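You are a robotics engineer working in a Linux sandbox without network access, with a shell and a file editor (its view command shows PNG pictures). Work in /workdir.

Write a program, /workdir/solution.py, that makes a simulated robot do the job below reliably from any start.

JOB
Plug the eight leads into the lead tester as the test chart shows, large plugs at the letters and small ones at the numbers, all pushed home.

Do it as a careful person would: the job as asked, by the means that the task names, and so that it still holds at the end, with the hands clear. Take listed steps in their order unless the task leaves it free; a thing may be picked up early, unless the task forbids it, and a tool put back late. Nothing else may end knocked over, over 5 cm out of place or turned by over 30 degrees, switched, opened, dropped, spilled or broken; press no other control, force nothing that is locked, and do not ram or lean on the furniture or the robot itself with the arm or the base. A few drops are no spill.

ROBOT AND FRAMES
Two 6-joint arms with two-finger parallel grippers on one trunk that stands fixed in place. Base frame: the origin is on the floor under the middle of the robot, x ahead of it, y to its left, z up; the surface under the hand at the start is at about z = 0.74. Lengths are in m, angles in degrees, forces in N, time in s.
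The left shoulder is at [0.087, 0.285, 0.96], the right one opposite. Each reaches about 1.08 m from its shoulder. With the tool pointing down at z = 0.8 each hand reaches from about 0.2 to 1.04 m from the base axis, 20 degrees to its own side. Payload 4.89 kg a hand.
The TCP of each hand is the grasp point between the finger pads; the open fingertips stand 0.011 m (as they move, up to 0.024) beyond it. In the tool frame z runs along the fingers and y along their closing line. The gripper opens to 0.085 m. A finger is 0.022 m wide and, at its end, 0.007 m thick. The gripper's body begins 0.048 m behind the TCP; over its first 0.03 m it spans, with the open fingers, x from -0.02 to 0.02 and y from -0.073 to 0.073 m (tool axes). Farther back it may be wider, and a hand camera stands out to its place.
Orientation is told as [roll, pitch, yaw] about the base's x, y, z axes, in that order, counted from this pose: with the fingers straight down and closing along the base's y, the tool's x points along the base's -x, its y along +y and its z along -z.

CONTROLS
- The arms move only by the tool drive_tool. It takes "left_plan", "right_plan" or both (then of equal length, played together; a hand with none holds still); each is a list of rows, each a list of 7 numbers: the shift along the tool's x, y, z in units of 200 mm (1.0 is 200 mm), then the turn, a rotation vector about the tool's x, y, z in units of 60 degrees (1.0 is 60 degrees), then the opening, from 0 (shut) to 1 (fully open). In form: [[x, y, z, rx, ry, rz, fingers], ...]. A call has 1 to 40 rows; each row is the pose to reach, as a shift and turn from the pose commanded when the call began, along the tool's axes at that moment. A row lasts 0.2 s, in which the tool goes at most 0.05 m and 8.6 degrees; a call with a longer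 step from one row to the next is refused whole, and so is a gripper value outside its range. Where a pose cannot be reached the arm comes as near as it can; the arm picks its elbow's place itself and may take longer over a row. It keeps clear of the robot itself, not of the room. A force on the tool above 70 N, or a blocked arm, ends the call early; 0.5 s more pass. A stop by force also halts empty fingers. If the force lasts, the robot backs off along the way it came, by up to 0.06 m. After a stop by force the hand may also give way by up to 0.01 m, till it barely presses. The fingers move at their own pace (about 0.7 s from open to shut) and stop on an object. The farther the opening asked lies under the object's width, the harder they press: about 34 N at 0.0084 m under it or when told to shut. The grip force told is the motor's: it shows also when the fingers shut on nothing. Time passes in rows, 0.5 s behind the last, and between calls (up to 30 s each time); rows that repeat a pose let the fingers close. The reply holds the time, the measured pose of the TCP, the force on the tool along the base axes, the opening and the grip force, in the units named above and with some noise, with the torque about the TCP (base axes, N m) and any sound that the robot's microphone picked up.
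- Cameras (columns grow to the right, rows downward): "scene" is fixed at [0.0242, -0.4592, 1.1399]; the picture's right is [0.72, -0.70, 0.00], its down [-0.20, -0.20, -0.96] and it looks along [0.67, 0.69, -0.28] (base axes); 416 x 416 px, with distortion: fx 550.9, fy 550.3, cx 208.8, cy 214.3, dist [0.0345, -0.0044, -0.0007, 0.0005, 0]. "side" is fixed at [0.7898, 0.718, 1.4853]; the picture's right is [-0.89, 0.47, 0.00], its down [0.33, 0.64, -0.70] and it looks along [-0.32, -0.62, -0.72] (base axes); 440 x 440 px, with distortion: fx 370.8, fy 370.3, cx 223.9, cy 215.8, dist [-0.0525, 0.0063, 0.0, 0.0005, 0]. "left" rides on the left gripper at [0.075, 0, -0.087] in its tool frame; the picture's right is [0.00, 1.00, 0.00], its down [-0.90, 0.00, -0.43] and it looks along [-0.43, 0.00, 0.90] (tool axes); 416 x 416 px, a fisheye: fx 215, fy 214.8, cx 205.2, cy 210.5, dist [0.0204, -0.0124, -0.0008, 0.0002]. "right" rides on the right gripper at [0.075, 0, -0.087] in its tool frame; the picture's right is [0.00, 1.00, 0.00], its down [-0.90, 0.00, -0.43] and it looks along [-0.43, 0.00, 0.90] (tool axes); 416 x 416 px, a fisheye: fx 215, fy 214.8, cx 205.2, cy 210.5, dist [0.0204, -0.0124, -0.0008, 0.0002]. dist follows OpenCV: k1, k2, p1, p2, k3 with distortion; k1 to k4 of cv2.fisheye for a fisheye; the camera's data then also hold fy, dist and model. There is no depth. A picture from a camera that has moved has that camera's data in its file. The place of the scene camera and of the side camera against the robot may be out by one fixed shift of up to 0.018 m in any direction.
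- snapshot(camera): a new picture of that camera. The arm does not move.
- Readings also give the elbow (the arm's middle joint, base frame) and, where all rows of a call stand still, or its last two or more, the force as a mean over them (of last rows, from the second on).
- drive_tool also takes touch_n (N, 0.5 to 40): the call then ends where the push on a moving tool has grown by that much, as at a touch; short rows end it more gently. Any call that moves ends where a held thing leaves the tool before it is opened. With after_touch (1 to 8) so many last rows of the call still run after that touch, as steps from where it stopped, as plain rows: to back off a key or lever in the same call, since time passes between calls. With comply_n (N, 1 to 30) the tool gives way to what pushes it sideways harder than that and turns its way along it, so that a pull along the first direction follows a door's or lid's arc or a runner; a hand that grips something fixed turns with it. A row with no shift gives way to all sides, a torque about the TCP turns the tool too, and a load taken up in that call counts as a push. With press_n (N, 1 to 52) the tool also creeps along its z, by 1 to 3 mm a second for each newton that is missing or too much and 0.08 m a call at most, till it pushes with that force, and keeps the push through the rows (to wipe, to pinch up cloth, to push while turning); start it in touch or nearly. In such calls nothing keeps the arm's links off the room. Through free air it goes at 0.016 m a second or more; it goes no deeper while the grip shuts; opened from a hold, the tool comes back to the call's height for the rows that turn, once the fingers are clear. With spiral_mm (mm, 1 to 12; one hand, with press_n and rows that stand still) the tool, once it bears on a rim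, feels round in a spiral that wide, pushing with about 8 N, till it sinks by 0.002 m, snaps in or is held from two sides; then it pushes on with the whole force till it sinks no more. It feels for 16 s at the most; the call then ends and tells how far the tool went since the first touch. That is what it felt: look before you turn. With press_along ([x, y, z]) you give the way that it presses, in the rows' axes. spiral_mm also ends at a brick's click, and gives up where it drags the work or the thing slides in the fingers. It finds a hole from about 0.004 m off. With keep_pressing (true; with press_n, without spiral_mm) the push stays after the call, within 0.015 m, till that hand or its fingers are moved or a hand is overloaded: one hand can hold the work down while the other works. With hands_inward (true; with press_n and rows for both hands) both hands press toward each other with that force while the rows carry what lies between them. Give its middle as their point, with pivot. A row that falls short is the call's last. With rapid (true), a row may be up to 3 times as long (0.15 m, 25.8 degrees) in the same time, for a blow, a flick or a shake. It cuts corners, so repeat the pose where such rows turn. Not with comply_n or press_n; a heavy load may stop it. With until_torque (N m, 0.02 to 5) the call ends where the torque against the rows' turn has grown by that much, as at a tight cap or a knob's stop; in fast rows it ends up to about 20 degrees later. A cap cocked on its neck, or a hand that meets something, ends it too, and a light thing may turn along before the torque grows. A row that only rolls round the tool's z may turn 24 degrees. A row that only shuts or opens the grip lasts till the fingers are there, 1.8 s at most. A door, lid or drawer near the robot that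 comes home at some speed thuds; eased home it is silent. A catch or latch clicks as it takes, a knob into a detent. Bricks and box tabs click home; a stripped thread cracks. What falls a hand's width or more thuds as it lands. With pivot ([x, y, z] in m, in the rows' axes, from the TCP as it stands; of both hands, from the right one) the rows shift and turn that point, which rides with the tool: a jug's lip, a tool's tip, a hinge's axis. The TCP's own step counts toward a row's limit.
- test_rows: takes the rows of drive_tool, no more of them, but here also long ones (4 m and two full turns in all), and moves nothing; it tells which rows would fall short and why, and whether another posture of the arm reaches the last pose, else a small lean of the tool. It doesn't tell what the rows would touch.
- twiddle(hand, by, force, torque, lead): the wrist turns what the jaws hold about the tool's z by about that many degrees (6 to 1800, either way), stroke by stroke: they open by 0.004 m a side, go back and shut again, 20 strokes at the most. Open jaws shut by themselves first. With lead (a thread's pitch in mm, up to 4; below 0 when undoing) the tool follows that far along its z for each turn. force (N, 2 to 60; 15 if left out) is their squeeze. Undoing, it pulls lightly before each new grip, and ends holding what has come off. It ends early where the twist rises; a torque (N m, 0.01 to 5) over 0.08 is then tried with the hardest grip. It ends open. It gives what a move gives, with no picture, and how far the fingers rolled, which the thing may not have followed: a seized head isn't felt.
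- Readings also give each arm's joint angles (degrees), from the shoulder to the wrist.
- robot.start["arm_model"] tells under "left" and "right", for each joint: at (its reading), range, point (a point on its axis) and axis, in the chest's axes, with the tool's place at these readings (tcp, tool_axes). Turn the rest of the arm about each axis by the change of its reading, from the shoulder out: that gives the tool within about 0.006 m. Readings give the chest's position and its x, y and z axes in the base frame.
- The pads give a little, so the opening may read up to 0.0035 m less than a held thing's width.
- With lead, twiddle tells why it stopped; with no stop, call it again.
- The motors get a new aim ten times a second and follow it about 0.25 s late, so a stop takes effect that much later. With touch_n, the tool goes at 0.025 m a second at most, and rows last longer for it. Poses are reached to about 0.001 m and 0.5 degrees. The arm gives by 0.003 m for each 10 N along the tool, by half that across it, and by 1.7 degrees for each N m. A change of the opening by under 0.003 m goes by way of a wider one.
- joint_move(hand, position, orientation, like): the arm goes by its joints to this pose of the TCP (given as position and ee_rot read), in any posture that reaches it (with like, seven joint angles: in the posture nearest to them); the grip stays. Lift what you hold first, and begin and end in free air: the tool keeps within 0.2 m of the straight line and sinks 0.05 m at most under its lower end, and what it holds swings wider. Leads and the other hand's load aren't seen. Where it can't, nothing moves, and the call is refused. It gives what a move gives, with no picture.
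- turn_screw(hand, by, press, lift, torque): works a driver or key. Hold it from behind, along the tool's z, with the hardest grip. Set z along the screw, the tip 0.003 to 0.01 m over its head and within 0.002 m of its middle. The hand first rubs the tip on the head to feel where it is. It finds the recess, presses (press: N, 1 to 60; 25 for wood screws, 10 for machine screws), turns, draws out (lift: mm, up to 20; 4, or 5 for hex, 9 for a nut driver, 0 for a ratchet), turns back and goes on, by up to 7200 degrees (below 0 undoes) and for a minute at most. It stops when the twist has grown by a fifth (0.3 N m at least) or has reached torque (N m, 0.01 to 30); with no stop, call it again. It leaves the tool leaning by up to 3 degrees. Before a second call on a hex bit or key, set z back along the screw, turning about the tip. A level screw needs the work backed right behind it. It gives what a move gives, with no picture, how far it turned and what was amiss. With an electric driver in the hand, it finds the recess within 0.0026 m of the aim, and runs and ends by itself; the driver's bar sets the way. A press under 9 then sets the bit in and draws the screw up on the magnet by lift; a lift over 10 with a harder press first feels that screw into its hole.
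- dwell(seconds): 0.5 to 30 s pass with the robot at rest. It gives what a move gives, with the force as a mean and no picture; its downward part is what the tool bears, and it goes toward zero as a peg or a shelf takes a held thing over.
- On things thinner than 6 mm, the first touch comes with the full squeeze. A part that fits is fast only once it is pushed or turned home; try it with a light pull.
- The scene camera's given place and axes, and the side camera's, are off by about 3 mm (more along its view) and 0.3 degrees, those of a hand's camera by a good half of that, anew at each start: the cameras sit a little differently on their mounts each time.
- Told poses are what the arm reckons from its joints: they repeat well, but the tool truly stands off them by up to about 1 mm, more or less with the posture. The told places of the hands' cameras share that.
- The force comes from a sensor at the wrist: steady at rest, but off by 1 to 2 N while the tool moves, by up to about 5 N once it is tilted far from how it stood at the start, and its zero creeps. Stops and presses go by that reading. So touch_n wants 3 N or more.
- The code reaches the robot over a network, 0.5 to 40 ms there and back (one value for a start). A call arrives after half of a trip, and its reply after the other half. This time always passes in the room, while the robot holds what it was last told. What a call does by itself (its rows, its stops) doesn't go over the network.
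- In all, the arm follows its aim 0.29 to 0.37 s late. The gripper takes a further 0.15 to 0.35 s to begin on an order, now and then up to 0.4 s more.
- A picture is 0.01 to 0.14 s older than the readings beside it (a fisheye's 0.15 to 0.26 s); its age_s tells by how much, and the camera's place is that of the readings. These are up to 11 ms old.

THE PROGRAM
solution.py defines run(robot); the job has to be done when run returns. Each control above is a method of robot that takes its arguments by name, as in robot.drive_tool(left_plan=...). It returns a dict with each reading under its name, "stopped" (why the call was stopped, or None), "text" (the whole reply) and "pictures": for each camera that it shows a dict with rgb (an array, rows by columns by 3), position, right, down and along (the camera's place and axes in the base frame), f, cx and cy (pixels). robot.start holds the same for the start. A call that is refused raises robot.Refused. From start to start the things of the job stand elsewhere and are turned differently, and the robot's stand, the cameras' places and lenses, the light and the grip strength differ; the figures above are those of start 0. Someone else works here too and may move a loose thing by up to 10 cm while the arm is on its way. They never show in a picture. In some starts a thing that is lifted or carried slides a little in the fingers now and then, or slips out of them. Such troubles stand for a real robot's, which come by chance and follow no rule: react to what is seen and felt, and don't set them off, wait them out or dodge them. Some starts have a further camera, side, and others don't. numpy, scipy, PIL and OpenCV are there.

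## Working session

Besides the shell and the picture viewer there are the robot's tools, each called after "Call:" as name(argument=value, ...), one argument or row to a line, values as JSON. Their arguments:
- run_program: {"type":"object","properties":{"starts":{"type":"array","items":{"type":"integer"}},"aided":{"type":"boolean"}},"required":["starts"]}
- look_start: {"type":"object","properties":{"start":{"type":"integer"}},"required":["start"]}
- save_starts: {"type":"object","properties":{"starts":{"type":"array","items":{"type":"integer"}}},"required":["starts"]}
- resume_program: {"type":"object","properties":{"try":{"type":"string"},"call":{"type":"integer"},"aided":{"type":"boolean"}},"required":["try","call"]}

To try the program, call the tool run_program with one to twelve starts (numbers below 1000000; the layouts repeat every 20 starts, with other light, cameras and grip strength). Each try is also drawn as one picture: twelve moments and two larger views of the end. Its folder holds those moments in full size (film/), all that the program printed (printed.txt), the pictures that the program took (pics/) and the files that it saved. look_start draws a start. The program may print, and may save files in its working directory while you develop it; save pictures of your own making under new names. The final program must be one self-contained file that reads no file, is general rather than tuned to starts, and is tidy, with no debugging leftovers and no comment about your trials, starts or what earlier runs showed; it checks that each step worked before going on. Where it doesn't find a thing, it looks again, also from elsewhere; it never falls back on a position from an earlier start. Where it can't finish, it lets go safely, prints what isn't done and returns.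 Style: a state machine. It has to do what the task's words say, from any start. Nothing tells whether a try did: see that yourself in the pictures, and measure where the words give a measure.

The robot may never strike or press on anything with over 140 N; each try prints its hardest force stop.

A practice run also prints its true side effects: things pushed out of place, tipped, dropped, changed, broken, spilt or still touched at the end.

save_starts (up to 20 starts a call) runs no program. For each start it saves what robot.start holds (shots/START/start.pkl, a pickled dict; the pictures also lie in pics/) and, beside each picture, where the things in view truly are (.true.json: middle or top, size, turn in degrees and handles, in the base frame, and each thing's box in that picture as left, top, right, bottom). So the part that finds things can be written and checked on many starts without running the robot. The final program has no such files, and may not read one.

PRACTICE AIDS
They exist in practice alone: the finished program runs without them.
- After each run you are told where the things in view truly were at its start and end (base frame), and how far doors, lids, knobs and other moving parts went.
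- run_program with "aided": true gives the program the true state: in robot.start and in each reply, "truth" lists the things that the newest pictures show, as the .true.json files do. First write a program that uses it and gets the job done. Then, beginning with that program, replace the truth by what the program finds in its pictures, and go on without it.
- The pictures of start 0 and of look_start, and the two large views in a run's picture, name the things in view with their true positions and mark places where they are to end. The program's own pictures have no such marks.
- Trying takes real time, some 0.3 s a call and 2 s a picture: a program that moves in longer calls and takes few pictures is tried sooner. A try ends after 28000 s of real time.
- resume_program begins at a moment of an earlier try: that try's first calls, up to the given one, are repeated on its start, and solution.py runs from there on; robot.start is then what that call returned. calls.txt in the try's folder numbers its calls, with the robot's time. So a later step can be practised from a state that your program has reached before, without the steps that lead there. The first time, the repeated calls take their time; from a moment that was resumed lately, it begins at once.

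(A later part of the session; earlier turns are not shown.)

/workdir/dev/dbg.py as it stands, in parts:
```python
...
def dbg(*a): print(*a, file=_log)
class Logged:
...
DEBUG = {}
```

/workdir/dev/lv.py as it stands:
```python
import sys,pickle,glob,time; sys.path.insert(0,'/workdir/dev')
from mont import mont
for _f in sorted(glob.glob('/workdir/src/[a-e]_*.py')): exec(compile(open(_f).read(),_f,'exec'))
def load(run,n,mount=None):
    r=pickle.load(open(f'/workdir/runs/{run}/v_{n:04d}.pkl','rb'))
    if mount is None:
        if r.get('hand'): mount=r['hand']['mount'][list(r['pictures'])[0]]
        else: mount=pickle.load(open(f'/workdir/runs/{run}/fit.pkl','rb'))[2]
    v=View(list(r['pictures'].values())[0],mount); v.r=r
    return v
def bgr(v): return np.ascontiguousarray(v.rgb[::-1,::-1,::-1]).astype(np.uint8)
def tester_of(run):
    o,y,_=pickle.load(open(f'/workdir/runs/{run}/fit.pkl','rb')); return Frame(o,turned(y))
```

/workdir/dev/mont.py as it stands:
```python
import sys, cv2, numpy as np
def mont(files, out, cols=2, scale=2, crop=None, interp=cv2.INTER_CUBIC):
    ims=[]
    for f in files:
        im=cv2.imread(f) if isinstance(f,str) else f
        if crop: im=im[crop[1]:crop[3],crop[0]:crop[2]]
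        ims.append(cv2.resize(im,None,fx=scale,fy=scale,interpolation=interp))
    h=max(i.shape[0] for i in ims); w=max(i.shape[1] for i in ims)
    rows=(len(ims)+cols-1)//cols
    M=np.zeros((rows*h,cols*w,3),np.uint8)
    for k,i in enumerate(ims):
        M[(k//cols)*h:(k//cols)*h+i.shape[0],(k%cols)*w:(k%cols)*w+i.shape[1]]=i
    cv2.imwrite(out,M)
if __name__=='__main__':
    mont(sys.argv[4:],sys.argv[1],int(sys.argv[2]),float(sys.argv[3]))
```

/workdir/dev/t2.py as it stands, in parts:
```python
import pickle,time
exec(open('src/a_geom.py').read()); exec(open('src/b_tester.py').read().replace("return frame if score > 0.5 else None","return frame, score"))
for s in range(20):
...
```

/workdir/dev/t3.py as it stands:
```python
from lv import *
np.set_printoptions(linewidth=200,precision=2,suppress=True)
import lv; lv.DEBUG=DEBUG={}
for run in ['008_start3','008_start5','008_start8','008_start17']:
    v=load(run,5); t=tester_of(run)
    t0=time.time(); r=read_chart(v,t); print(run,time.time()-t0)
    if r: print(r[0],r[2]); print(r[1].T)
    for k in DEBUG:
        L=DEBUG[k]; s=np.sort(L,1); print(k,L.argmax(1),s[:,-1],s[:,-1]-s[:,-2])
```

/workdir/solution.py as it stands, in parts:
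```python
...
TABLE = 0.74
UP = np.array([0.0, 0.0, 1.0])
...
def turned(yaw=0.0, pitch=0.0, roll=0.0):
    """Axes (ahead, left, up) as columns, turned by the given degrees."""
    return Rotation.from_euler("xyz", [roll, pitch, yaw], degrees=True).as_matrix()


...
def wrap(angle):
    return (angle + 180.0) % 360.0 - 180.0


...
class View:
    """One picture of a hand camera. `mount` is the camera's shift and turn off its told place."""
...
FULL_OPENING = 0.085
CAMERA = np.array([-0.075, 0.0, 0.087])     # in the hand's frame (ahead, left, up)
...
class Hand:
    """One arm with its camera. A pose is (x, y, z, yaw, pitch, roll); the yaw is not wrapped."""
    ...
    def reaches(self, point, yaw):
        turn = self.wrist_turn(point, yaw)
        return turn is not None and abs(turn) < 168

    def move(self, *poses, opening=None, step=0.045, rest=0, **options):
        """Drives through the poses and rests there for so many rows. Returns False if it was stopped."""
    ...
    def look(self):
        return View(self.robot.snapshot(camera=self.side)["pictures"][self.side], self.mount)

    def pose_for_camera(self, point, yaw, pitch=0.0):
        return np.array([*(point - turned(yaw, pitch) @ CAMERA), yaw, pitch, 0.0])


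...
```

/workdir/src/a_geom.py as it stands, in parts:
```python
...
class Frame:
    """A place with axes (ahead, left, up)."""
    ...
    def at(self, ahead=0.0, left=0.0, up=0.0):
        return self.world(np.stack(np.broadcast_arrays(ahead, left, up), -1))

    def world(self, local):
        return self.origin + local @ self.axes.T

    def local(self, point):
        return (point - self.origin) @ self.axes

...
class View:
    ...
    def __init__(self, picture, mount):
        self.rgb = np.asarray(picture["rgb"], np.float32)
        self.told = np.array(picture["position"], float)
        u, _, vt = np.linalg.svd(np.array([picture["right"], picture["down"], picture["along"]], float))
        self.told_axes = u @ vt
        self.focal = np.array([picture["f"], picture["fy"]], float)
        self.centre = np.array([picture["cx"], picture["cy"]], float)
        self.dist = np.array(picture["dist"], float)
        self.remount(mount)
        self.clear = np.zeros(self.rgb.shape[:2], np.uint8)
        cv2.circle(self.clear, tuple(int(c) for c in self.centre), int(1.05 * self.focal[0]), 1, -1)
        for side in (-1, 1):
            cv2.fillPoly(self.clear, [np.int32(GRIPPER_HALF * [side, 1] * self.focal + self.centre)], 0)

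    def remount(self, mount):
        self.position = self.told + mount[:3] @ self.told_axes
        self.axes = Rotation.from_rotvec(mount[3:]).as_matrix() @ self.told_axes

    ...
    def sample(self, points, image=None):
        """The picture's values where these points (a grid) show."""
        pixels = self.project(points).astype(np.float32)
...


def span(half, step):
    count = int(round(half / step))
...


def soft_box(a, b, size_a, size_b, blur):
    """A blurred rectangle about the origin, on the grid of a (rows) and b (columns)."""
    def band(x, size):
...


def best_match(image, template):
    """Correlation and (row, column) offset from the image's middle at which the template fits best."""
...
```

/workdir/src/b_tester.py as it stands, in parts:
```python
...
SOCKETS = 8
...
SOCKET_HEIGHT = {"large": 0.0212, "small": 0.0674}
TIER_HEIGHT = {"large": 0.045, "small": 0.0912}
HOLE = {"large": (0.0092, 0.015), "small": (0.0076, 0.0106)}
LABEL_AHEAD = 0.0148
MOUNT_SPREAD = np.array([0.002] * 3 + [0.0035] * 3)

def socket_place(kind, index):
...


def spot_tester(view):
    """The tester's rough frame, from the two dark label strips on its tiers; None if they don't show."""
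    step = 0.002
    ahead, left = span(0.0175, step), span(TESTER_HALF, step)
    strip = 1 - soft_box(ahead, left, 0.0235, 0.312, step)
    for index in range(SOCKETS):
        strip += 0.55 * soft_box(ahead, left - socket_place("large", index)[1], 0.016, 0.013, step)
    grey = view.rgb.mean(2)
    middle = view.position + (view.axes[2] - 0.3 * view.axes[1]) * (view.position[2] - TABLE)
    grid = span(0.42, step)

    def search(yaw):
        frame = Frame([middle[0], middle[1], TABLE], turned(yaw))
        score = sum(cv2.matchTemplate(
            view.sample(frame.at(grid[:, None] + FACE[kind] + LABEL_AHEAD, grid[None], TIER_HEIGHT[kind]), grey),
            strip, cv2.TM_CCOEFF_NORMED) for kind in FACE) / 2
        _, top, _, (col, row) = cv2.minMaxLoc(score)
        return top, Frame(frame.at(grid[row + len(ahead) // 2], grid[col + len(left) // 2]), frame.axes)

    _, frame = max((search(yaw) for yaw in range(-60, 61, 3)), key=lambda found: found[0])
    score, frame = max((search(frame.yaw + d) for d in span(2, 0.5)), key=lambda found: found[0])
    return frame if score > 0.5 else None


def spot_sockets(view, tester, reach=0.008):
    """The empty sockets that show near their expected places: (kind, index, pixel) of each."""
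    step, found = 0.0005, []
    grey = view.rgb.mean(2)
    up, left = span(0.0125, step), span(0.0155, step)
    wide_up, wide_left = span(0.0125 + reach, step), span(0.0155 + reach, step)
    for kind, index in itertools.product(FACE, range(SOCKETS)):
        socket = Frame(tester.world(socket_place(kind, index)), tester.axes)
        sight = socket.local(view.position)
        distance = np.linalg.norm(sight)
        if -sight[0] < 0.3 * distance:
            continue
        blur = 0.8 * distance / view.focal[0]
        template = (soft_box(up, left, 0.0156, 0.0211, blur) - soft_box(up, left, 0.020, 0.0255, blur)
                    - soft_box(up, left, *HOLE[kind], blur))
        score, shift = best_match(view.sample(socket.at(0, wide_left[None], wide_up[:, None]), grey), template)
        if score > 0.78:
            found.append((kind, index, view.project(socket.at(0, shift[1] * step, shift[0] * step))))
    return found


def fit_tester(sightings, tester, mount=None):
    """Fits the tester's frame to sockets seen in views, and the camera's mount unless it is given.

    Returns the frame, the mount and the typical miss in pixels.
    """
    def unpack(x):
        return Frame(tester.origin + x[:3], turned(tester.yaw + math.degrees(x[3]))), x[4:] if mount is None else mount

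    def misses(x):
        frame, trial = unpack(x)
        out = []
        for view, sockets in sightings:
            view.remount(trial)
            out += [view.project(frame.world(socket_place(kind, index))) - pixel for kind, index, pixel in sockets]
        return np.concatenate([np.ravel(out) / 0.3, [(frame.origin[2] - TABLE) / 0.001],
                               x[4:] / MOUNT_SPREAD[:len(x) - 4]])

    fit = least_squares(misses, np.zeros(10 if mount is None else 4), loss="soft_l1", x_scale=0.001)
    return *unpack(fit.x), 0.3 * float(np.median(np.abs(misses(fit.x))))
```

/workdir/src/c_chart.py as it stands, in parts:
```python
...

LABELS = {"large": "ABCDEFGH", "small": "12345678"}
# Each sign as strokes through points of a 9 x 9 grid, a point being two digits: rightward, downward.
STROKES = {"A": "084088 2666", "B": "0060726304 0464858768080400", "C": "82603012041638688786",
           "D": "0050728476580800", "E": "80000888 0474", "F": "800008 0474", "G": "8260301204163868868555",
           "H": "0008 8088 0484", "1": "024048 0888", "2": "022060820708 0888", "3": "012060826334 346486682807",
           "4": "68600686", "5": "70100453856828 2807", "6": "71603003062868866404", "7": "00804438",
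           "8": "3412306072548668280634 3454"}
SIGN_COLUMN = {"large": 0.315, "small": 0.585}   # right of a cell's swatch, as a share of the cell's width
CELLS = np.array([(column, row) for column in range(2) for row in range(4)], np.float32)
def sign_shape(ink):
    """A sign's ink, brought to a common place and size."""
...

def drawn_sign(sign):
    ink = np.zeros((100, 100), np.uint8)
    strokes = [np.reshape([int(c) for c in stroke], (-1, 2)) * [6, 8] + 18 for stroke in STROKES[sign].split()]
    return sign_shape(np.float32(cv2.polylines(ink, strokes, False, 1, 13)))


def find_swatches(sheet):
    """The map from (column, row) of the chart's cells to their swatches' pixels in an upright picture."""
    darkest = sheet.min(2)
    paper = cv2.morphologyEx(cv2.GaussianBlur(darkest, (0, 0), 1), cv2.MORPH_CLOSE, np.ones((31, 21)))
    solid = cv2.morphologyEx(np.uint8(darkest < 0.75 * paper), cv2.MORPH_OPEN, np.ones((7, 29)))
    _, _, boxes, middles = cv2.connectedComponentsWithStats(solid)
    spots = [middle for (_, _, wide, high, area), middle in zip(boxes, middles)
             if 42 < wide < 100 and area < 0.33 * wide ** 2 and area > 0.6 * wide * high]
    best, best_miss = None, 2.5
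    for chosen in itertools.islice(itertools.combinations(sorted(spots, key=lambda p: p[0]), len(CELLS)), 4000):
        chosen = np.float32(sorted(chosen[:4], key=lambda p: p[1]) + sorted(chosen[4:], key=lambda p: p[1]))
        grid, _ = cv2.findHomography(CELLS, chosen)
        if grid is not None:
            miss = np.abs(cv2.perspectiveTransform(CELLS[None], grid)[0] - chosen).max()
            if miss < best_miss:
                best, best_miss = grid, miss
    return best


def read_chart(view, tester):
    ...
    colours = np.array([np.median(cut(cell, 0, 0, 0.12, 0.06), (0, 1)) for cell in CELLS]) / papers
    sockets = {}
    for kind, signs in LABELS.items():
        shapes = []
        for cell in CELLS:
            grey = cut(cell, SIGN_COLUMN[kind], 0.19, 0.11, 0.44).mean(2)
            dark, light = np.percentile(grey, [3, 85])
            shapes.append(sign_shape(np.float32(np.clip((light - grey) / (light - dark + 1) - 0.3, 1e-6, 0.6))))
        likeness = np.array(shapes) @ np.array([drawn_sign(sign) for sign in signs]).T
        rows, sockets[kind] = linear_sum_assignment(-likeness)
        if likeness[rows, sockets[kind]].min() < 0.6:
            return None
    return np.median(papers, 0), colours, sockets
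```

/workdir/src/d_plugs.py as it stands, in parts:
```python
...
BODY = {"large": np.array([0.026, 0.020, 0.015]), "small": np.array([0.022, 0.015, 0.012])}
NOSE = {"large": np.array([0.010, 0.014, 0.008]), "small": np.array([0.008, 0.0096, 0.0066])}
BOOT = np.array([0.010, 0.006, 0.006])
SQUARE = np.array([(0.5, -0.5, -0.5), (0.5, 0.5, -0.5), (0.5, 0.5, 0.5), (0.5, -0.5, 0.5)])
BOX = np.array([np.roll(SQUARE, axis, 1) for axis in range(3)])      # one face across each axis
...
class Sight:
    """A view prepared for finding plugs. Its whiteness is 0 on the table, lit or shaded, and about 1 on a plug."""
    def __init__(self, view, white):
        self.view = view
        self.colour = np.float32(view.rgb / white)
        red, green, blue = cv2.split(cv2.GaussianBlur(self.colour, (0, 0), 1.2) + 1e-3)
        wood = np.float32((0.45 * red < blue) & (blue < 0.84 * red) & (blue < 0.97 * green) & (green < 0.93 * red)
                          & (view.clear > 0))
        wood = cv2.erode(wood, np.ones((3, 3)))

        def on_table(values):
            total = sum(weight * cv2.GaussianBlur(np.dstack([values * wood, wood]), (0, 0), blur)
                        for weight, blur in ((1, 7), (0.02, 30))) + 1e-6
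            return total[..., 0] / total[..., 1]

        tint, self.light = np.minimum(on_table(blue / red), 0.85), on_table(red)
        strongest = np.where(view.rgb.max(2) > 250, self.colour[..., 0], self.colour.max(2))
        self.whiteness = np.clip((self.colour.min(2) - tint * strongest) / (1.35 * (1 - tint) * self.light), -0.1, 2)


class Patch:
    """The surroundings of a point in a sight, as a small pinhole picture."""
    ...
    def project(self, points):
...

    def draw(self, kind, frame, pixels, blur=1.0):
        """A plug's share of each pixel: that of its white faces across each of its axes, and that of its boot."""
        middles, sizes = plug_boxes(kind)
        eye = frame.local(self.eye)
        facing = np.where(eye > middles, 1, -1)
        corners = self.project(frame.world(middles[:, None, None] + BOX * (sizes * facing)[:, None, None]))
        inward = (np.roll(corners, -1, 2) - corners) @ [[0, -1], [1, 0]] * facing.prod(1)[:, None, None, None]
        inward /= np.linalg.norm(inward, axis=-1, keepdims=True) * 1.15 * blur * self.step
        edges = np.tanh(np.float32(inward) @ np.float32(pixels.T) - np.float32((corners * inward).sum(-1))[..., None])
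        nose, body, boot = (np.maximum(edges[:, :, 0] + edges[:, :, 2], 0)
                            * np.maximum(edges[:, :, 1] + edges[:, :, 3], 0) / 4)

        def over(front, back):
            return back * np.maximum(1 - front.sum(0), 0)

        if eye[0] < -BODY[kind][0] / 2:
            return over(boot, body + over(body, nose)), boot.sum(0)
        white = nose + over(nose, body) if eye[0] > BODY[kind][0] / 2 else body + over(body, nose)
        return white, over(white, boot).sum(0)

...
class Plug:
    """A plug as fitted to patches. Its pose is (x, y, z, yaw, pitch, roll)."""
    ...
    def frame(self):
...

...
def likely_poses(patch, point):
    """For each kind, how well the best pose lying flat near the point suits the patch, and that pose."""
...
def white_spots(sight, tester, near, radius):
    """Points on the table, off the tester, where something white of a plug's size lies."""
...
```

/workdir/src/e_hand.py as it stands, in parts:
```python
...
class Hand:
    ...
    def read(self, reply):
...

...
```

View /workdir/v/a.png

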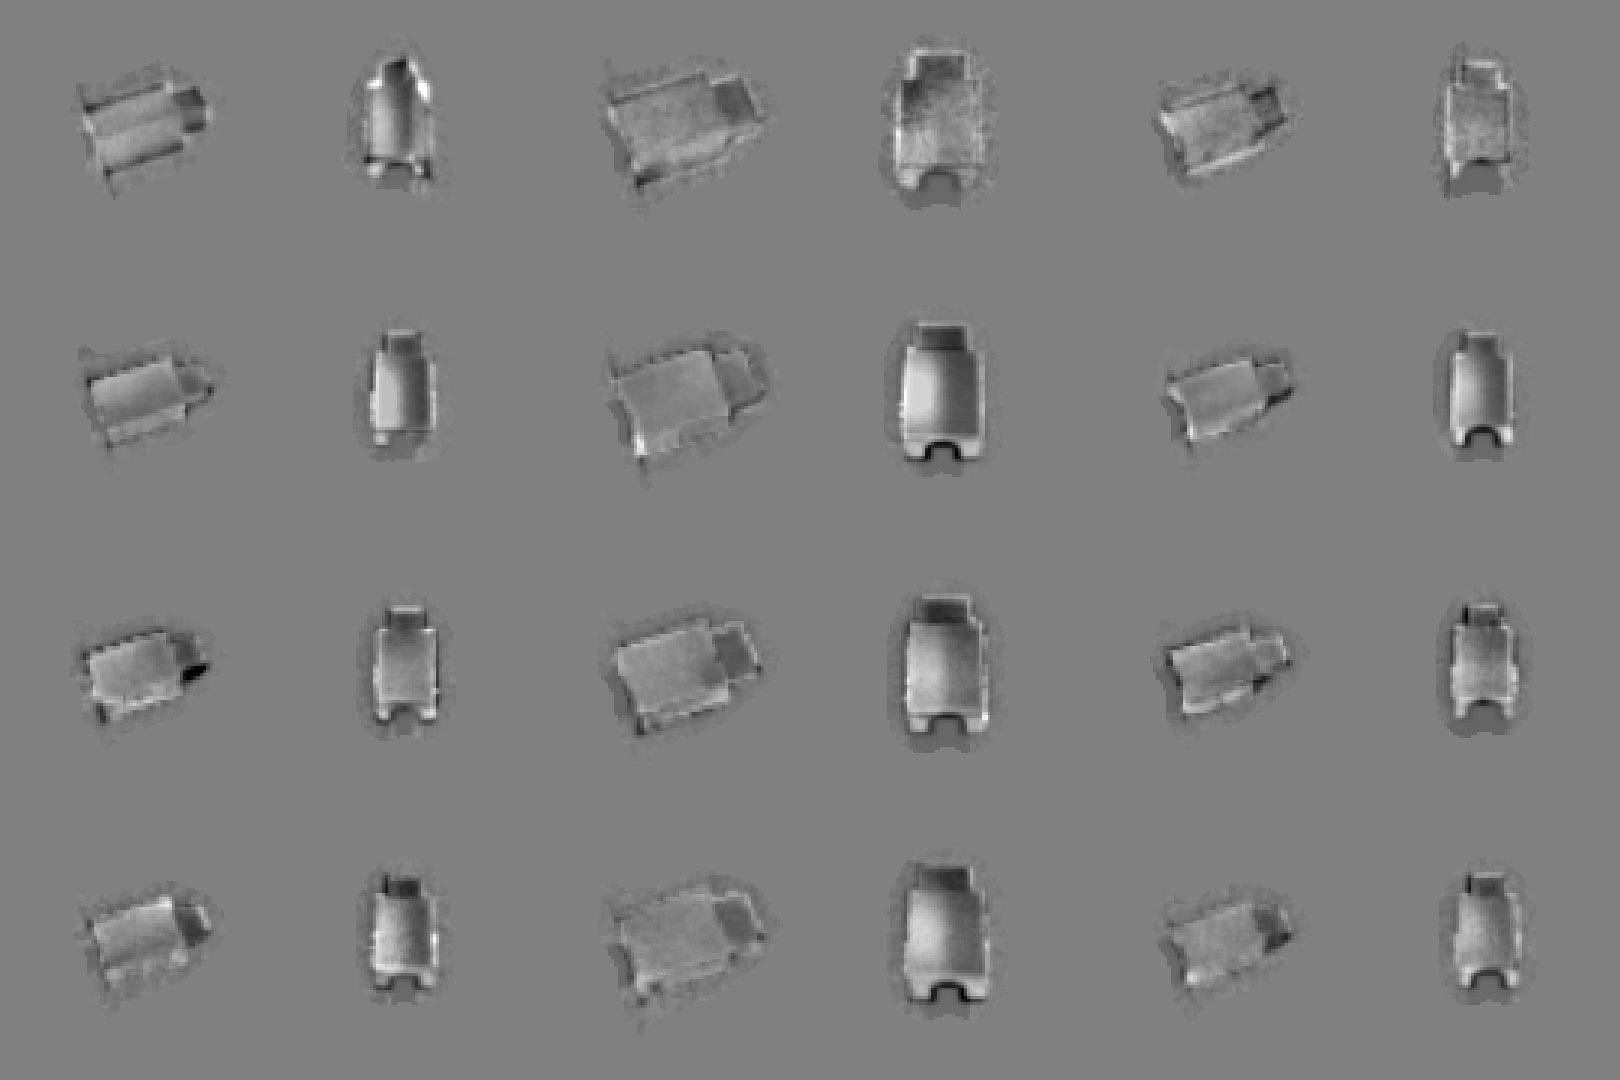

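```bash
cd /workdir && python - <<'E'
s=open('src/d_plugs.py').read()
s=s.replace('np.array([0.008, 0.0096, 0.0066])','np.array([0.008, 0.009, 0.0065])').replace('BOOT = np.array([0.010, 0.006, 0.006])','BOOT = np.array([0.010, 0.007, 0.007])')
s=s.replace('self.light), -0.1, 2)','self.light), 0, 2)')
s=s.replace('body + over(body, nose)), boot.sum(0)','body + 0.85 * over(body, nose)), boot.sum(0)')
s=s.replace('white = nose + over(nose, body) if eye[0] > BODY[kind][0] / 2 else body + over(body, nose)','white = 0.85 * nose + over(nose, body) if eye[0] > BODY[kind][0] / 2 else body + 0.85 * over(body, nose)')
open('src/d_plugs.py','w').write(s)

s=open('src/c_chart.py').read()
a=s.index('LABELS = '); b=s.index('SIGN_COLUMN')
block=s[a:b]; s=s[:a]+s[b:]
a=s.index('def drawn_sign'); b=s.index('def find_swatches')
s=s[:a]+s[b:]
s=s.replace('[drawn_sign(sign) for sign in signs]','[sign_shape(drawn_sign(sign)) for sign in signs]')
open('src/c_chart.py','w').write(s)

s=open('src/b_tester.py').read()
s=s.replace('MOUNT_SPREAD = ', block+'MOUNT_SPREAD = ')
a=s.index('def spot_tester')
s=s[:a]+'''def label_place(kind, index):
    return socket_place(kind, index) * [1, 1, 0] + [LABEL_AHEAD, 0, TIER_HEIGHT[kind]]


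def drawn_sign(sign):
    """A sign as large as on the tester, at half a millimetre a pixel."""
    ink = np.zeros((164, 196), np.uint8)
    pitch = [12.0 if sign.isalpha() else 8.5, 13.5]
    strokes = [np.int32((np.reshape([int(c) for c in stroke], (-1, 2)) - 4) * pitch + [98, 82])
               for stroke in STROKES[sign].split()]
    return cv2.resize(np.float32(cv2.polylines(ink, strokes, False, 1, 24)), (49, 41), interpolation=cv2.INTER_AREA)


'''+s[a:]
a=s.index('def spot_sockets'); b=s.index('def fit_tester')
s=s[:a]+'''def spot_socket(view, tester, kind, index, reach=0.008):
    """The pixel of an empty socket that shows near its expected place, or None."""
    step = 0.0005
    socket = Frame(tester.world(socket_place(kind, index)), tester.axes)
    sight = socket.local(view.position)
    if -sight[0] < 0.3 * np.linalg.norm(sight):
        return None
    blur = 0.8 * np.linalg.norm(sight) / view.focal[0]
    up, left = span(0.0125, step), span(0.0155, step)
    template = (soft_box(up, left, 0.0156, 0.0211, blur) - soft_box(up, left, 0.020, 0.0255, blur)
                - soft_box(up, left, *HOLE[kind], blur))
    seen = view.sample(socket.at(0, span(0.0155 + reach, step)[None], span(0.0125 + reach, step)[:, None]), view.grey)
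    score, (up, left) = best_match(seen, template)
    return view.project(socket.at(0, left * step, up * step)) if score > 0.78 else None


def spot_label(view, tester, kind, index, reach=0.008):
    """The pixel of a socket's letter or number that shows near its expected place, or None."""
    step = 0.0005
    label = Frame(tester.world(label_place(kind, index)), tester.axes)
    sight = label.local(view.position)
    if sight[2] < 0.4 * np.linalg.norm(sight):
        return None
    blur = 0.9 * np.linalg.norm(sight) / view.focal[0] / step
    template = cv2.GaussianBlur(drawn_sign(LABELS[kind][index]), (0, 0), blur, borderType=cv2.BORDER_CONSTANT)
    seen = view.sample(label.at(-span(0.010 + reach, step)[:, None], -span(0.012 + reach, step)[None]), view.grey)
    score, (back, right) = best_match(seen, template)
    DEBUG.setdefault('s', []).append((LABELS[kind][index], score, -back * 0.5, -right * 0.5))
    return view.project(label.at(-back * step, -right * step)) if score > 0.75 else None


def spot_marks(view, tester):
    """The empty sockets and the labels that show: each one's place on the tester, its pixel, and how sure that is."""
    marks = [(place(kind, index), spot(view, tester, kind, index), spread)
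             for place, spot, spread in ((socket_place, spot_socket, 0.3), (label_place, spot_label, 1.0))
             for kind in FACE for index in range(SOCKETS)]
    return [mark for mark in marks if mark[1] is not None]


'''+s[b:]
s=s.replace('''        for view, sockets in sightings:
            view.remount(trial)
            out += [view.project(frame.world(socket_place(kind, index))) - pixel for kind, index, pixel in sockets]
        return np.concatenate([np.ravel(out) / 0.3, [''','''        for view, marks in sightings:
            view.remount(trial)
            out += [(view.project(frame.world(place)) - pixel) / spread for place, pixel, spread in marks]
        return np.concatenate([np.ravel(out), [''')
s=s.replace('to sockets seen in views','to marks seen in views').replace("the typical miss in pixels.","the typical miss, relative to how sure the marks are.").replace('0.3 * float(np.median','float(np.median')
s=s.replace('''    grey = view.rgb.mean(2)
    middle''','''    middle''').replace('TIER_HEIGHT[kind]), grey)','TIER_HEIGHT[kind]), view.grey)')
open('src/b_tester.py','w').write(s)
s=open('src/a_geom.py').read()
s=s.replace('''        self.told = ''','''        self.grey = self.rgb.mean(2)
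        self.told = ''')
open('src/a_geom.py','w').write(s)
E
sed -i 's/^for _f in sorted/DEBUG={}\ndef dbg(*a): pass\nfor _f in sorted/' dev/lv.py
cd dev && python t6.py | tail -13; cat > t7.py <<'E'
from lv import *
np.set_printoptions(linewidth=200,precision=2,suppress=True)
for run in ['008_start3','008_start5','008_start8','008_start17']:
    t=tester_of(run)
    for n in (3,7,9,11,13,17):
        v=load(run,n); t0=time.time(); m=spot_marks(v,t)
        lab=[x for x in m if x[2]==1]
        f,_,miss=fit_tester([(v,lab)],t,pickle.load(open(f'/workdir/runs/{run}/fit.pkl','rb'))[2])
        print(run,n,len(m)-len(lab),len(lab),t.local(f.origin)*1000,round(f.yaw-t.yaw,2),round(miss,2),round(time.time()-t0,2))
for c in 'ABCDEFGH12345678':
    a=np.array([x[1:] for x in DEBUG['s'] if x[0]==c and x[1]>0.7]); print(c,len(a),a.mean(0),a.std(0))
E
python t7.py; python t3.py | grep "large'"
```

```text
008_start3 small [ 0.8  1.5  0.4 -0.6 -1.1 70.2] 0.053 0.972 [28.4 52.9 31.5] 0.19
008_start3 large [-0.6  1.3  1.2  0.1  1.7 -0.5] 0.041 0.987 [87.3 74.1 26.2] 0.17
008_start3 small [ 0.4  1.6  0.3  0.2 -0.1  5.3] 0.04 0.99 [85.4 70.9 21.4] 0.15
008_start5 small [ 1.2  0.3  0.5 -0.1  0.8 -0.9] 0.052 0.976 [28.9 55.8 34.4] 0.15
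008_start5 large [ 0.1  0.7 -0.5  0.3  0.5  0.6] 0.057 0.968 [92.2 78.4 22.1] 0.17
008_start5 small [ 1.6  0.7 -0.1  0.8  1.9  0.6] 0.047 0.979 [97.5 82.9 23.8] 0.16
008_start8 small [-0.6 -0.3  0.1  0.2  0.5  1.4] 0.041 0.988 [22.8 47.5 27.4] 0.15
008_start8 large [-1.2 -0.3 -0.3  0.6  1.2  1.7] 0.047 0.982 [84.4 70.3 20.3] 0.17
008_start8 small [ 0.5  0.3 -0.   0.6  1.2  2. ] 0.043 0.988 [82.6 68.4 17. ] 0.15
008_start17 small [ 0.8  0.4 -0.4  0.4  0.7  1.2] 0.049 0.977 [25.6 54.9 30.3] 0.14
008_start17 large [-0.6 -0.5  0.6  1.1  1.5  1.6] 0.047 0.978 [85.6 72.3 20.4] 0.14
008_start17 small [ 0.7 -0.7  0.3  0.9  1.2  0.8] 0.035 0.989 [86.  71.9 20.2] 0.14
[0.3 0.4 0.2 0.4 0.8 7. ] [ 0.8  0.7  0.4  0.4  0.8 19.1]
008_start3 3 0 16 [ 0.7  -0.07  0.42] 0.11 0.26 0.03
008_start3 7 15 8 [ 0.36 -0.19 -0.01] 0.01 0.18 0.02
008_start3 9 13 12 [0.28 0.22 0.5 ] -0.13 0.4 0.03
008_start3 11 11 12 [ 0.34 -0.24  0.53] 0.18 0.36 0.03
008_start3 13 3 4 [-0.76 -0.31  0.79] -0.04 0.13 0.02
008_start3 17 10 11 [ 0.34 -0.44  0.92] 0.41 0.34 0.03
008_start5 3 1 16 [ 1.26 -0.39  0.28] 0.05 0.25 0.03
008_start5 7 16 8 [ 0.33 -0.27 -0.29] 0.12 0.26 0.02
008_start5 9 15 11 [0.09 0.32 0.53] -0.2 0.4 0.03
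008_start5 11 15 11 [ 0.82 -0.17 -0.11] 0.24 0.31 0.03
008_start5 13 4 4 [-0.76 -0.32  0.49] -0.19 0.08 0.02
008_start5 17 13 12 [ 0.36 -0.4   1.36] 0.22 0.38 0.03
008_start8 3 2 16 [ 0.93 -0.36  0.73] 0.17 0.26 0.03
008_start8 7 16 8 [-0.07 -0.21  0.05] 0.09 0.23 0.02
008_start8 9 15 11 [0.06 0.36 0.64] -0.21 0.37 0.03
008_start8 11 15 12 [ 0.6  -0.22  0.32] 0.14 0.31 0.03
008_start8 13 4 4 [-0.92 -0.09  0.83] -0.03 0.11 0.02
008_start8 17 13 13 [ 0.72 -0.56  0.79] 0.11 0.53 0.03
008_start17 3 0 16 [ 0.75 -0.48  0.25] 0.07 0.22 0.03
008_start17 7 16 8 [ 0.62 -0.18 -0.3 ] 0.13 0.18 0.02
008_start17 9 15 12 [0.06 0.25 0.57] -0.14 0.44 0.03
008_start17 11 14 11 [ 0.63 -0.31  0.03] 0.22 0.34 0.03
008_start17 13 4 3 [-0.13 -0.58  0.25] -0.36 0.28 0.02
008_start17 17 12 12 [ 0.52 -0.28  0.98] 0.15 0.34 0.03
A 19 [ 0.92  0.59 -0.06] [0.02 0.22 0.32]
B 20 [ 0.93  0.14 -0.49] [0.03 0.25 0.41]
C 24 [0.89 0.37 0.41] [0.05 0.25 0.4 ]
D 24 [ 0.92  0.21 -0.61] [0.04 0.27 0.34]
E 24 [ 0.93  0.31 -0.46] [0.04 0.31 0.3 ]
F 24 [ 0.88  0.05 -0.96] [0.04 0.32 0.5 ]
G 18 [0.84 0.36 0.8 ] [0.03 0.32 0.47]
H 19 [0.89 0.35 0.23] [0.05 0.3  0.52]
1 9 [0.9  2.4  0.66] [0.02 1.07 0.43]
2 9 [0.91 2.34 0.09] [0.03 1.01 0.27]
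3 8 [0.92 1.94 0.39] [0.03 0.53 0.15]
4 14 [ 0.89  2.79 -0.18] [0.02 0.96 1.07]
5 14 [ 0.92  2.67 -0.37] [0.04 0.82 1.03]
6 8 [ 0.92  2.17 -0.61] [0.02 0.53 0.11]
7 11 [ 0.91  2.59 -0.53] [0.03 0.69 0.61]
8 9 [ 0.9   2.41 -0.03] [0.01 0.8  0.23]
[222.99 219.46 204.63] {'large': array([2, 5, 0, 7, 1, 4, 6, 3]), 'small': array([0, 3, 2, 5, 1, 7, 6, 4])}
[190.83 184.1  173.02] {'large': array([2, 5, 0, 7, 1, 4, 6, 3]), 'small': array([0, 3, 2, 5, 1, 7, 6, 4])}
[190.15 181.44 171.38] {'large': array([2, 5, 0, 7, 1, 4, 6, 3]), 'small': array([0, 3, 2, 5, 1, 7, 6, 4])}
[179.96 176.13 166.37] {'large': array([2, 5, 0, 7, 1, 4, 6, 3]), 'small': array([0, 3, 2, 5, 1, 7, 6, 4])}
```

```bash
cd /workdir/dev && cat > t8.py <<'E'
from lv import *
np.set_printoptions(linewidth=200,precision=2,suppress=True)
for kind in FACE:
  A=[];b=[]
  for run in ['008_start3','008_start5','008_start8','008_start17']:
    t=tester_of(run)
    for n in (3,7,9,11,13,15,17,19):
        v=load(run,n)
        for i in range(8):
            if spot_label(v,t,kind,i) is None: continue
            _,sc,a,l=DEBUG['s'][-1]; s=t.local(v.position)-label_place(kind,i)
            A+=[[1,0,-s[0]/s[2]],[0,1,-s[1]/s[2]]]; b+=[a,l]
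  x=np.linalg.lstsq(np.array(A),np.array(b),rcond=None)[0]; print(kind,x,np.std(np.array(A)@x-b))
E
python t8.py
```

```text
large [ 0.49 -0.11 -0.29] 0.5155188283749172
small [0.77 0.07 1.46] 0.39559292700461174
```

```bash
cd /workdir && sed -i 's/TIER_HEIGHT = {"large": 0.045, "small": 0.0912}/TIER_HEIGHT = {"large": 0.0447, "small": 0.0927}/; s/LABEL_AHEAD = 0.0148/LABEL_AHEAD = 0.0154/' src/b_tester.py && cat >> src/d_plugs.py <<'E'


def lead_of(colour, colours):
    """Which of the chart's colours a boot has, allowing for shade and for blur with the table; None if none."""
    shade, blend = np.linspace(0.6, 1.1, 11)[:, None, None, None], np.linspace(0, 0.35, 8)[:, None, None]
    miss = np.linalg.norm(shade * (colours + blend * (TABLE_COLOUR - colours)) - colour, axis=-1).min((0, 1))
    return int(np.argmin(miss)) if miss.min() < 0.11 else None


def find_plugs(sight, tester, colours, near, radius):
    """The plugs that lie on the table round a point, by (lead, kind)."""
    found = {}
    for spot in white_spots(sight, tester, near, radius):
        patch = Patch(sight, spot)
        kind, score, pose = max(likely_poses(patch, spot), key=lambda likely: likely[1])
        plug = Plug(kind, pose, [patch], [0.003, 0.003, 0, 10, 0, 0])
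        key = lead_of(plug.colour, colours) if plug.likeness > 0.8 else None, kind
        dbg('    spot', spot[:2].round(3), kind, round(score, 2), round(plug.likeness, 2), np.round(getattr(plug, 'colour', 0), 2), key[0], round(plug.pose[3]))
        if key[0] is not None and (key not in found or found[key].likeness < plug.likeness):
            found[key] = plug
    return found
E
sed -i 's/^SQUARE = /TABLE_COLOUR = np.array([0.72, 0.55, 0.44])     # relative to a plug'"'"'s white\nSQUARE = /' src/d_plugs.py
cat > src/f_job.py <<'E'


# ---------------------------------------------------------------- the job

CLEAR = TABLE + 0.16                # an empty hand passes over the tester and the leads at this height
GRIP_HEIGHT = {"large": 0.019, "small": 0.020}      # of the TCP over a held plug's middle
GRIP_BACK = 0.002


class Job:
    """The state machine. Each state is a method that returns the next one."""

    def __init__(self, robot):
        self.robot = robot
        self.hands = [Hand(robot, "left"), Hand(robot, "right")]
        self.hand = self.hands[0]
        self.tester = None
        self.seen = {}
        self.done = set()
        self.tries = {}
        self.key = None
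        DEBUG['state'] = lambda: dict(mount={h.side: h.mount for h in self.hands}, tester=self.tester and (self.tester.origin, self.tester.yaw), key=self.key, white=getattr(self, 'white', None), colours=getattr(self, 'colours', None))

    def run(self):
        state = self.find_tester
        while state:
            dbg('==', state.__name__, self.key)
            state = state()

    def travel(self, pose, **options):
        hand = self.hand
        top = max(CLEAR, min(hand.aim[2], pose[2]))
        path = []
        if hand.aim[2] < top - 0.02:
            path.append([*hand.aim[:2], top, *hand.aim[3:]])
        if pose[2] < top - 0.02:
            path.append([*pose[:2], top, *pose[3:]])
        return hand.move(*path, pose, **options)

    def look_from(self, point, yaw, pitch=0.0):
        self.travel(self.hand.pose_for_camera(point, yaw, pitch), opening=FULL_OPENING, rest=2)
        return self.hand.look()

    def find_tester(self):
        self.tester = spot_tester(View(self.robot.start["pictures"]["left"], self.hand.mount))
        self.hands[1].move([0.25, -0.6, 1.1, 0])
        view = self.look_from(self.tester.at(-0.08, 0, 0.36), self.tester.yaw)
        self.tester = spot_tester(view)
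        return self.read_chart

    def read_chart(self):
        view = self.look_from(self.tester.at(-0.14, 0, 0.29), 0, -62)
        self.white, self.colours, self.sockets = read_chart(view, self.tester)
        return self.calibrate

    def calibrate(self):
        sightings = []
        for ahead, left, up, yaw, pitch in [(-0.16, 0, 0.17, 0, -30), (-0.12, 0.10, 0.18, -45, -15),
                                            (-0.12, -0.10, 0.18, 45, -15)]:
            view = self.look_from(self.tester.at(ahead, left, up), self.tester.yaw + yaw, pitch)
            sightings.append((view, spot_marks(view, self.tester)))
        self.tester, self.hand.mount, miss = fit_tester(sightings, self.tester)
        dbg('FIT', self.tester.origin.round(4), round(self.tester.yaw, 2), (self.hand.mount * 1000).round(1), round(miss, 3))
        return self.choose

    def choose(self):
        order = [int(lead) for lead in np.argsort(self.sockets["large"])]
        todo = [key for key in [(lead, "large") for lead in order] + [(lead, "small") for lead in order[::-1]]
                if key not in self.done and self.tries.get(key, 0) < 2]
        if not todo:
            return self.finish
        self.key = todo[0]
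        self.tries[self.key] = self.tries.get(self.key, 0) + 1
        return self.find_plug

    def survey(self, point):
        point = np.array([*point[:2], TABLE + 0.26])
        while not self.hand.reaches(point - turned() @ CAMERA, 0):
            point[:2] += 0.05 * (np.array([0.45, 0.1]) - point[:2])
        view = self.look_from(point, 0)
        found = find_plugs(Sight(view, self.white), self.tester, self.colours, view.position, 0.22)
        self.seen.update(found)
        return found

    def find_plug(self):
        places = [self.tester.at(ahead, left) for ahead in (-0.16, -0.32) for left in (0, 0.22, -0.22)]
        if self.key in self.seen:
            places.insert(0, self.seen[self.key].pose)
        for place in places:
            if self.key in self.survey(place):
                return self.inspect
        print("not found", self.key)
        return self.choose

    def inspect(self):
        plug, hand = self.seen[self.key], self.hand
        yaw = self.tester.yaw + wrap(plug.pose[3] - self.tester.yaw + 70) - 70
        if not hand.reaches(plug.pose, yaw):
            yaw += 360
        if not hand.reaches(plug.pose, yaw):
            print("out of reach", self.key, plug.pose.round(2))
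            return self.choose
        frame, patches = Frame(plug.pose[:3], turned(yaw)), []
        for left in (0.055, -0.055):
            hand.move([*frame.at(0.025, left, 0.11), yaw], rest=2)
            patches.append(Patch(Sight(hand.look(), self.white), frame.origin))
        fits = [Plug(plug.kind, [*plug.pose[:3], yaw, 0, roll], patches, [0.005, 0.005, 0.005, 15, 20, 30])
                for roll in (0, 45, -45, 90)]
        for fit in fits: dbg('    fit', fit.pose[:3].round(4), fit.pose[3:].round(), round(fit.likeness, 3), round(getattr(fit, 'miss', 9), 4))
        self.plug = min(fits, key=lambda fit: getattr(fit, 'miss', 9))
        print(self.key, 'at', self.tester.local(self.plug.pose[:3]).round(3), (self.plug.pose[3:] - [self.tester.yaw, 0, 0]).round(), round(self.plug.likeness, 2), end=' ')
        return self.grasp

    def grasp(self):
        plug, hand, kind = self.plug, self.hand, self.key[1]
        yaw = plug.pose[3]
        frame = Frame(plug.pose[:3], turned(yaw))
        if frame.origin[2] < TABLE + BODY[kind][2] / 2 + 0.002:
            frame.origin[2] = TABLE + BODY[kind][2] / 2
        hand.move([*frame.at(-GRIP_BACK, 0, 0.06), yaw], [*frame.at(-GRIP_BACK, 0, GRIP_HEIGHT[kind] + 0.018), yaw], opening=BODY[kind][1] + 0.012)
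        hand.move([*frame.at(-GRIP_BACK, 0, GRIP_HEIGHT[kind]), yaw], touch_n=6)
        hand.move(opening=0)
        print('w', hand.width, end=' ')
        if abs(hand.width - BODY[kind][1]) > 0.0015:
            hand.move(opening=BODY[kind][1] + 0.012)
            print()
            return self.choose
        return self.carry

    def carry(self):
        hand, (lead, kind) = self.hand, self.key
        socket = Frame(self.tester.world(socket_place(kind, self.sockets[kind][lead])), self.tester.axes)
        self.home = socket.at(-BODY[kind][0] / 2 - GRIP_BACK, 0, GRIP_HEIGHT[kind])
        self.gate = self.home - self.tester.axes[:, 0] * (NOSE[kind][0] + 0.005)
        height = TABLE + GRIP_HEIGHT[kind] + (0.05 if kind == "large" else 0.085)
        hand.move([*hand.aim[:2], height, *hand.aim[3:]], step=0.02, rest=2)
        hand.look()
        path = []
        here = self.tester.local(hand.aim[:3])
        if here[0] > -0.06:
            path.append([*self.tester.at(-0.06, here[1])[:2], height, hand.aim[3]])
        over = self.gate - self.tester.axes[:, 0] * 0.02
        hand.move(*path, [*over[:2], height, self.tester.yaw], step=0.02, rest=2)
        hand.look()
        hand.move([*self.gate, self.tester.yaw], step=0.01)
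        return self.insert

    def insert(self):
        hand, kind = self.hand, self.key[1]
        ahead = self.tester.axes[:, 0]
        for up in (0, 0.003, -0.003, 0.006):
            if up:
                hand.move([*(self.gate + up * UP), self.tester.yaw])
            hand.move([*(self.home + up * UP + 0.004 * ahead), self.tester.yaw], step=0.002, touch_n=16, rest=2)
            depth = (hand.pose[:3] - self.home) @ ahead
            print(f'[{depth * 1000:.1f} {(hand.force @ self.tester.axes).round()} {"snap" in hand.heard}]', end=' ')
            if "snap" in hand.heard:
                self.done.add(self.key)
                hand.move([*(hand.pose[:3] - 0.0005 * ahead), self.tester.yaw])
                break
        else:
            hand.move([*self.gate, self.tester.yaw])
            hand.move([*(self.gate - 0.15 * ahead), self.tester.yaw])
            hand.move([*hand.aim[:2], TABLE + 0.03, self.tester.yaw])
        print()
        hand.move(opening=BODY[kind][1] + 0.008)
        hand.move([*hand.aim[:2], CLEAR, hand.aim[3]], step=0.025)
        return self.choose

    def finish(self):
        self.look_from(self.tester.at(-0.14, 0, 0.25), self.tester.yaw, -20)
        print(len(self.done), "done")


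def run(robot):
    robot = Logged(robot)  # dbg(
    Job(robot).run()
E
cat > build.sh <<'E'
#!/bin/bash
# build.sh [final]
cd /workdir
if [ "$1" = final ]; then
  cat src/[a-f]_*.py | grep -v 'dbg(\|DEBUG' > solution.py
else
  (cat src/a_*.py dev/dbg.py src/[b-f]_*.py) > solution.py
fi
python -m py_compile solution.py && wc -l solution.py
E
chmod +x build.sh; ./build.sh
```

```text
782 solution.py
```

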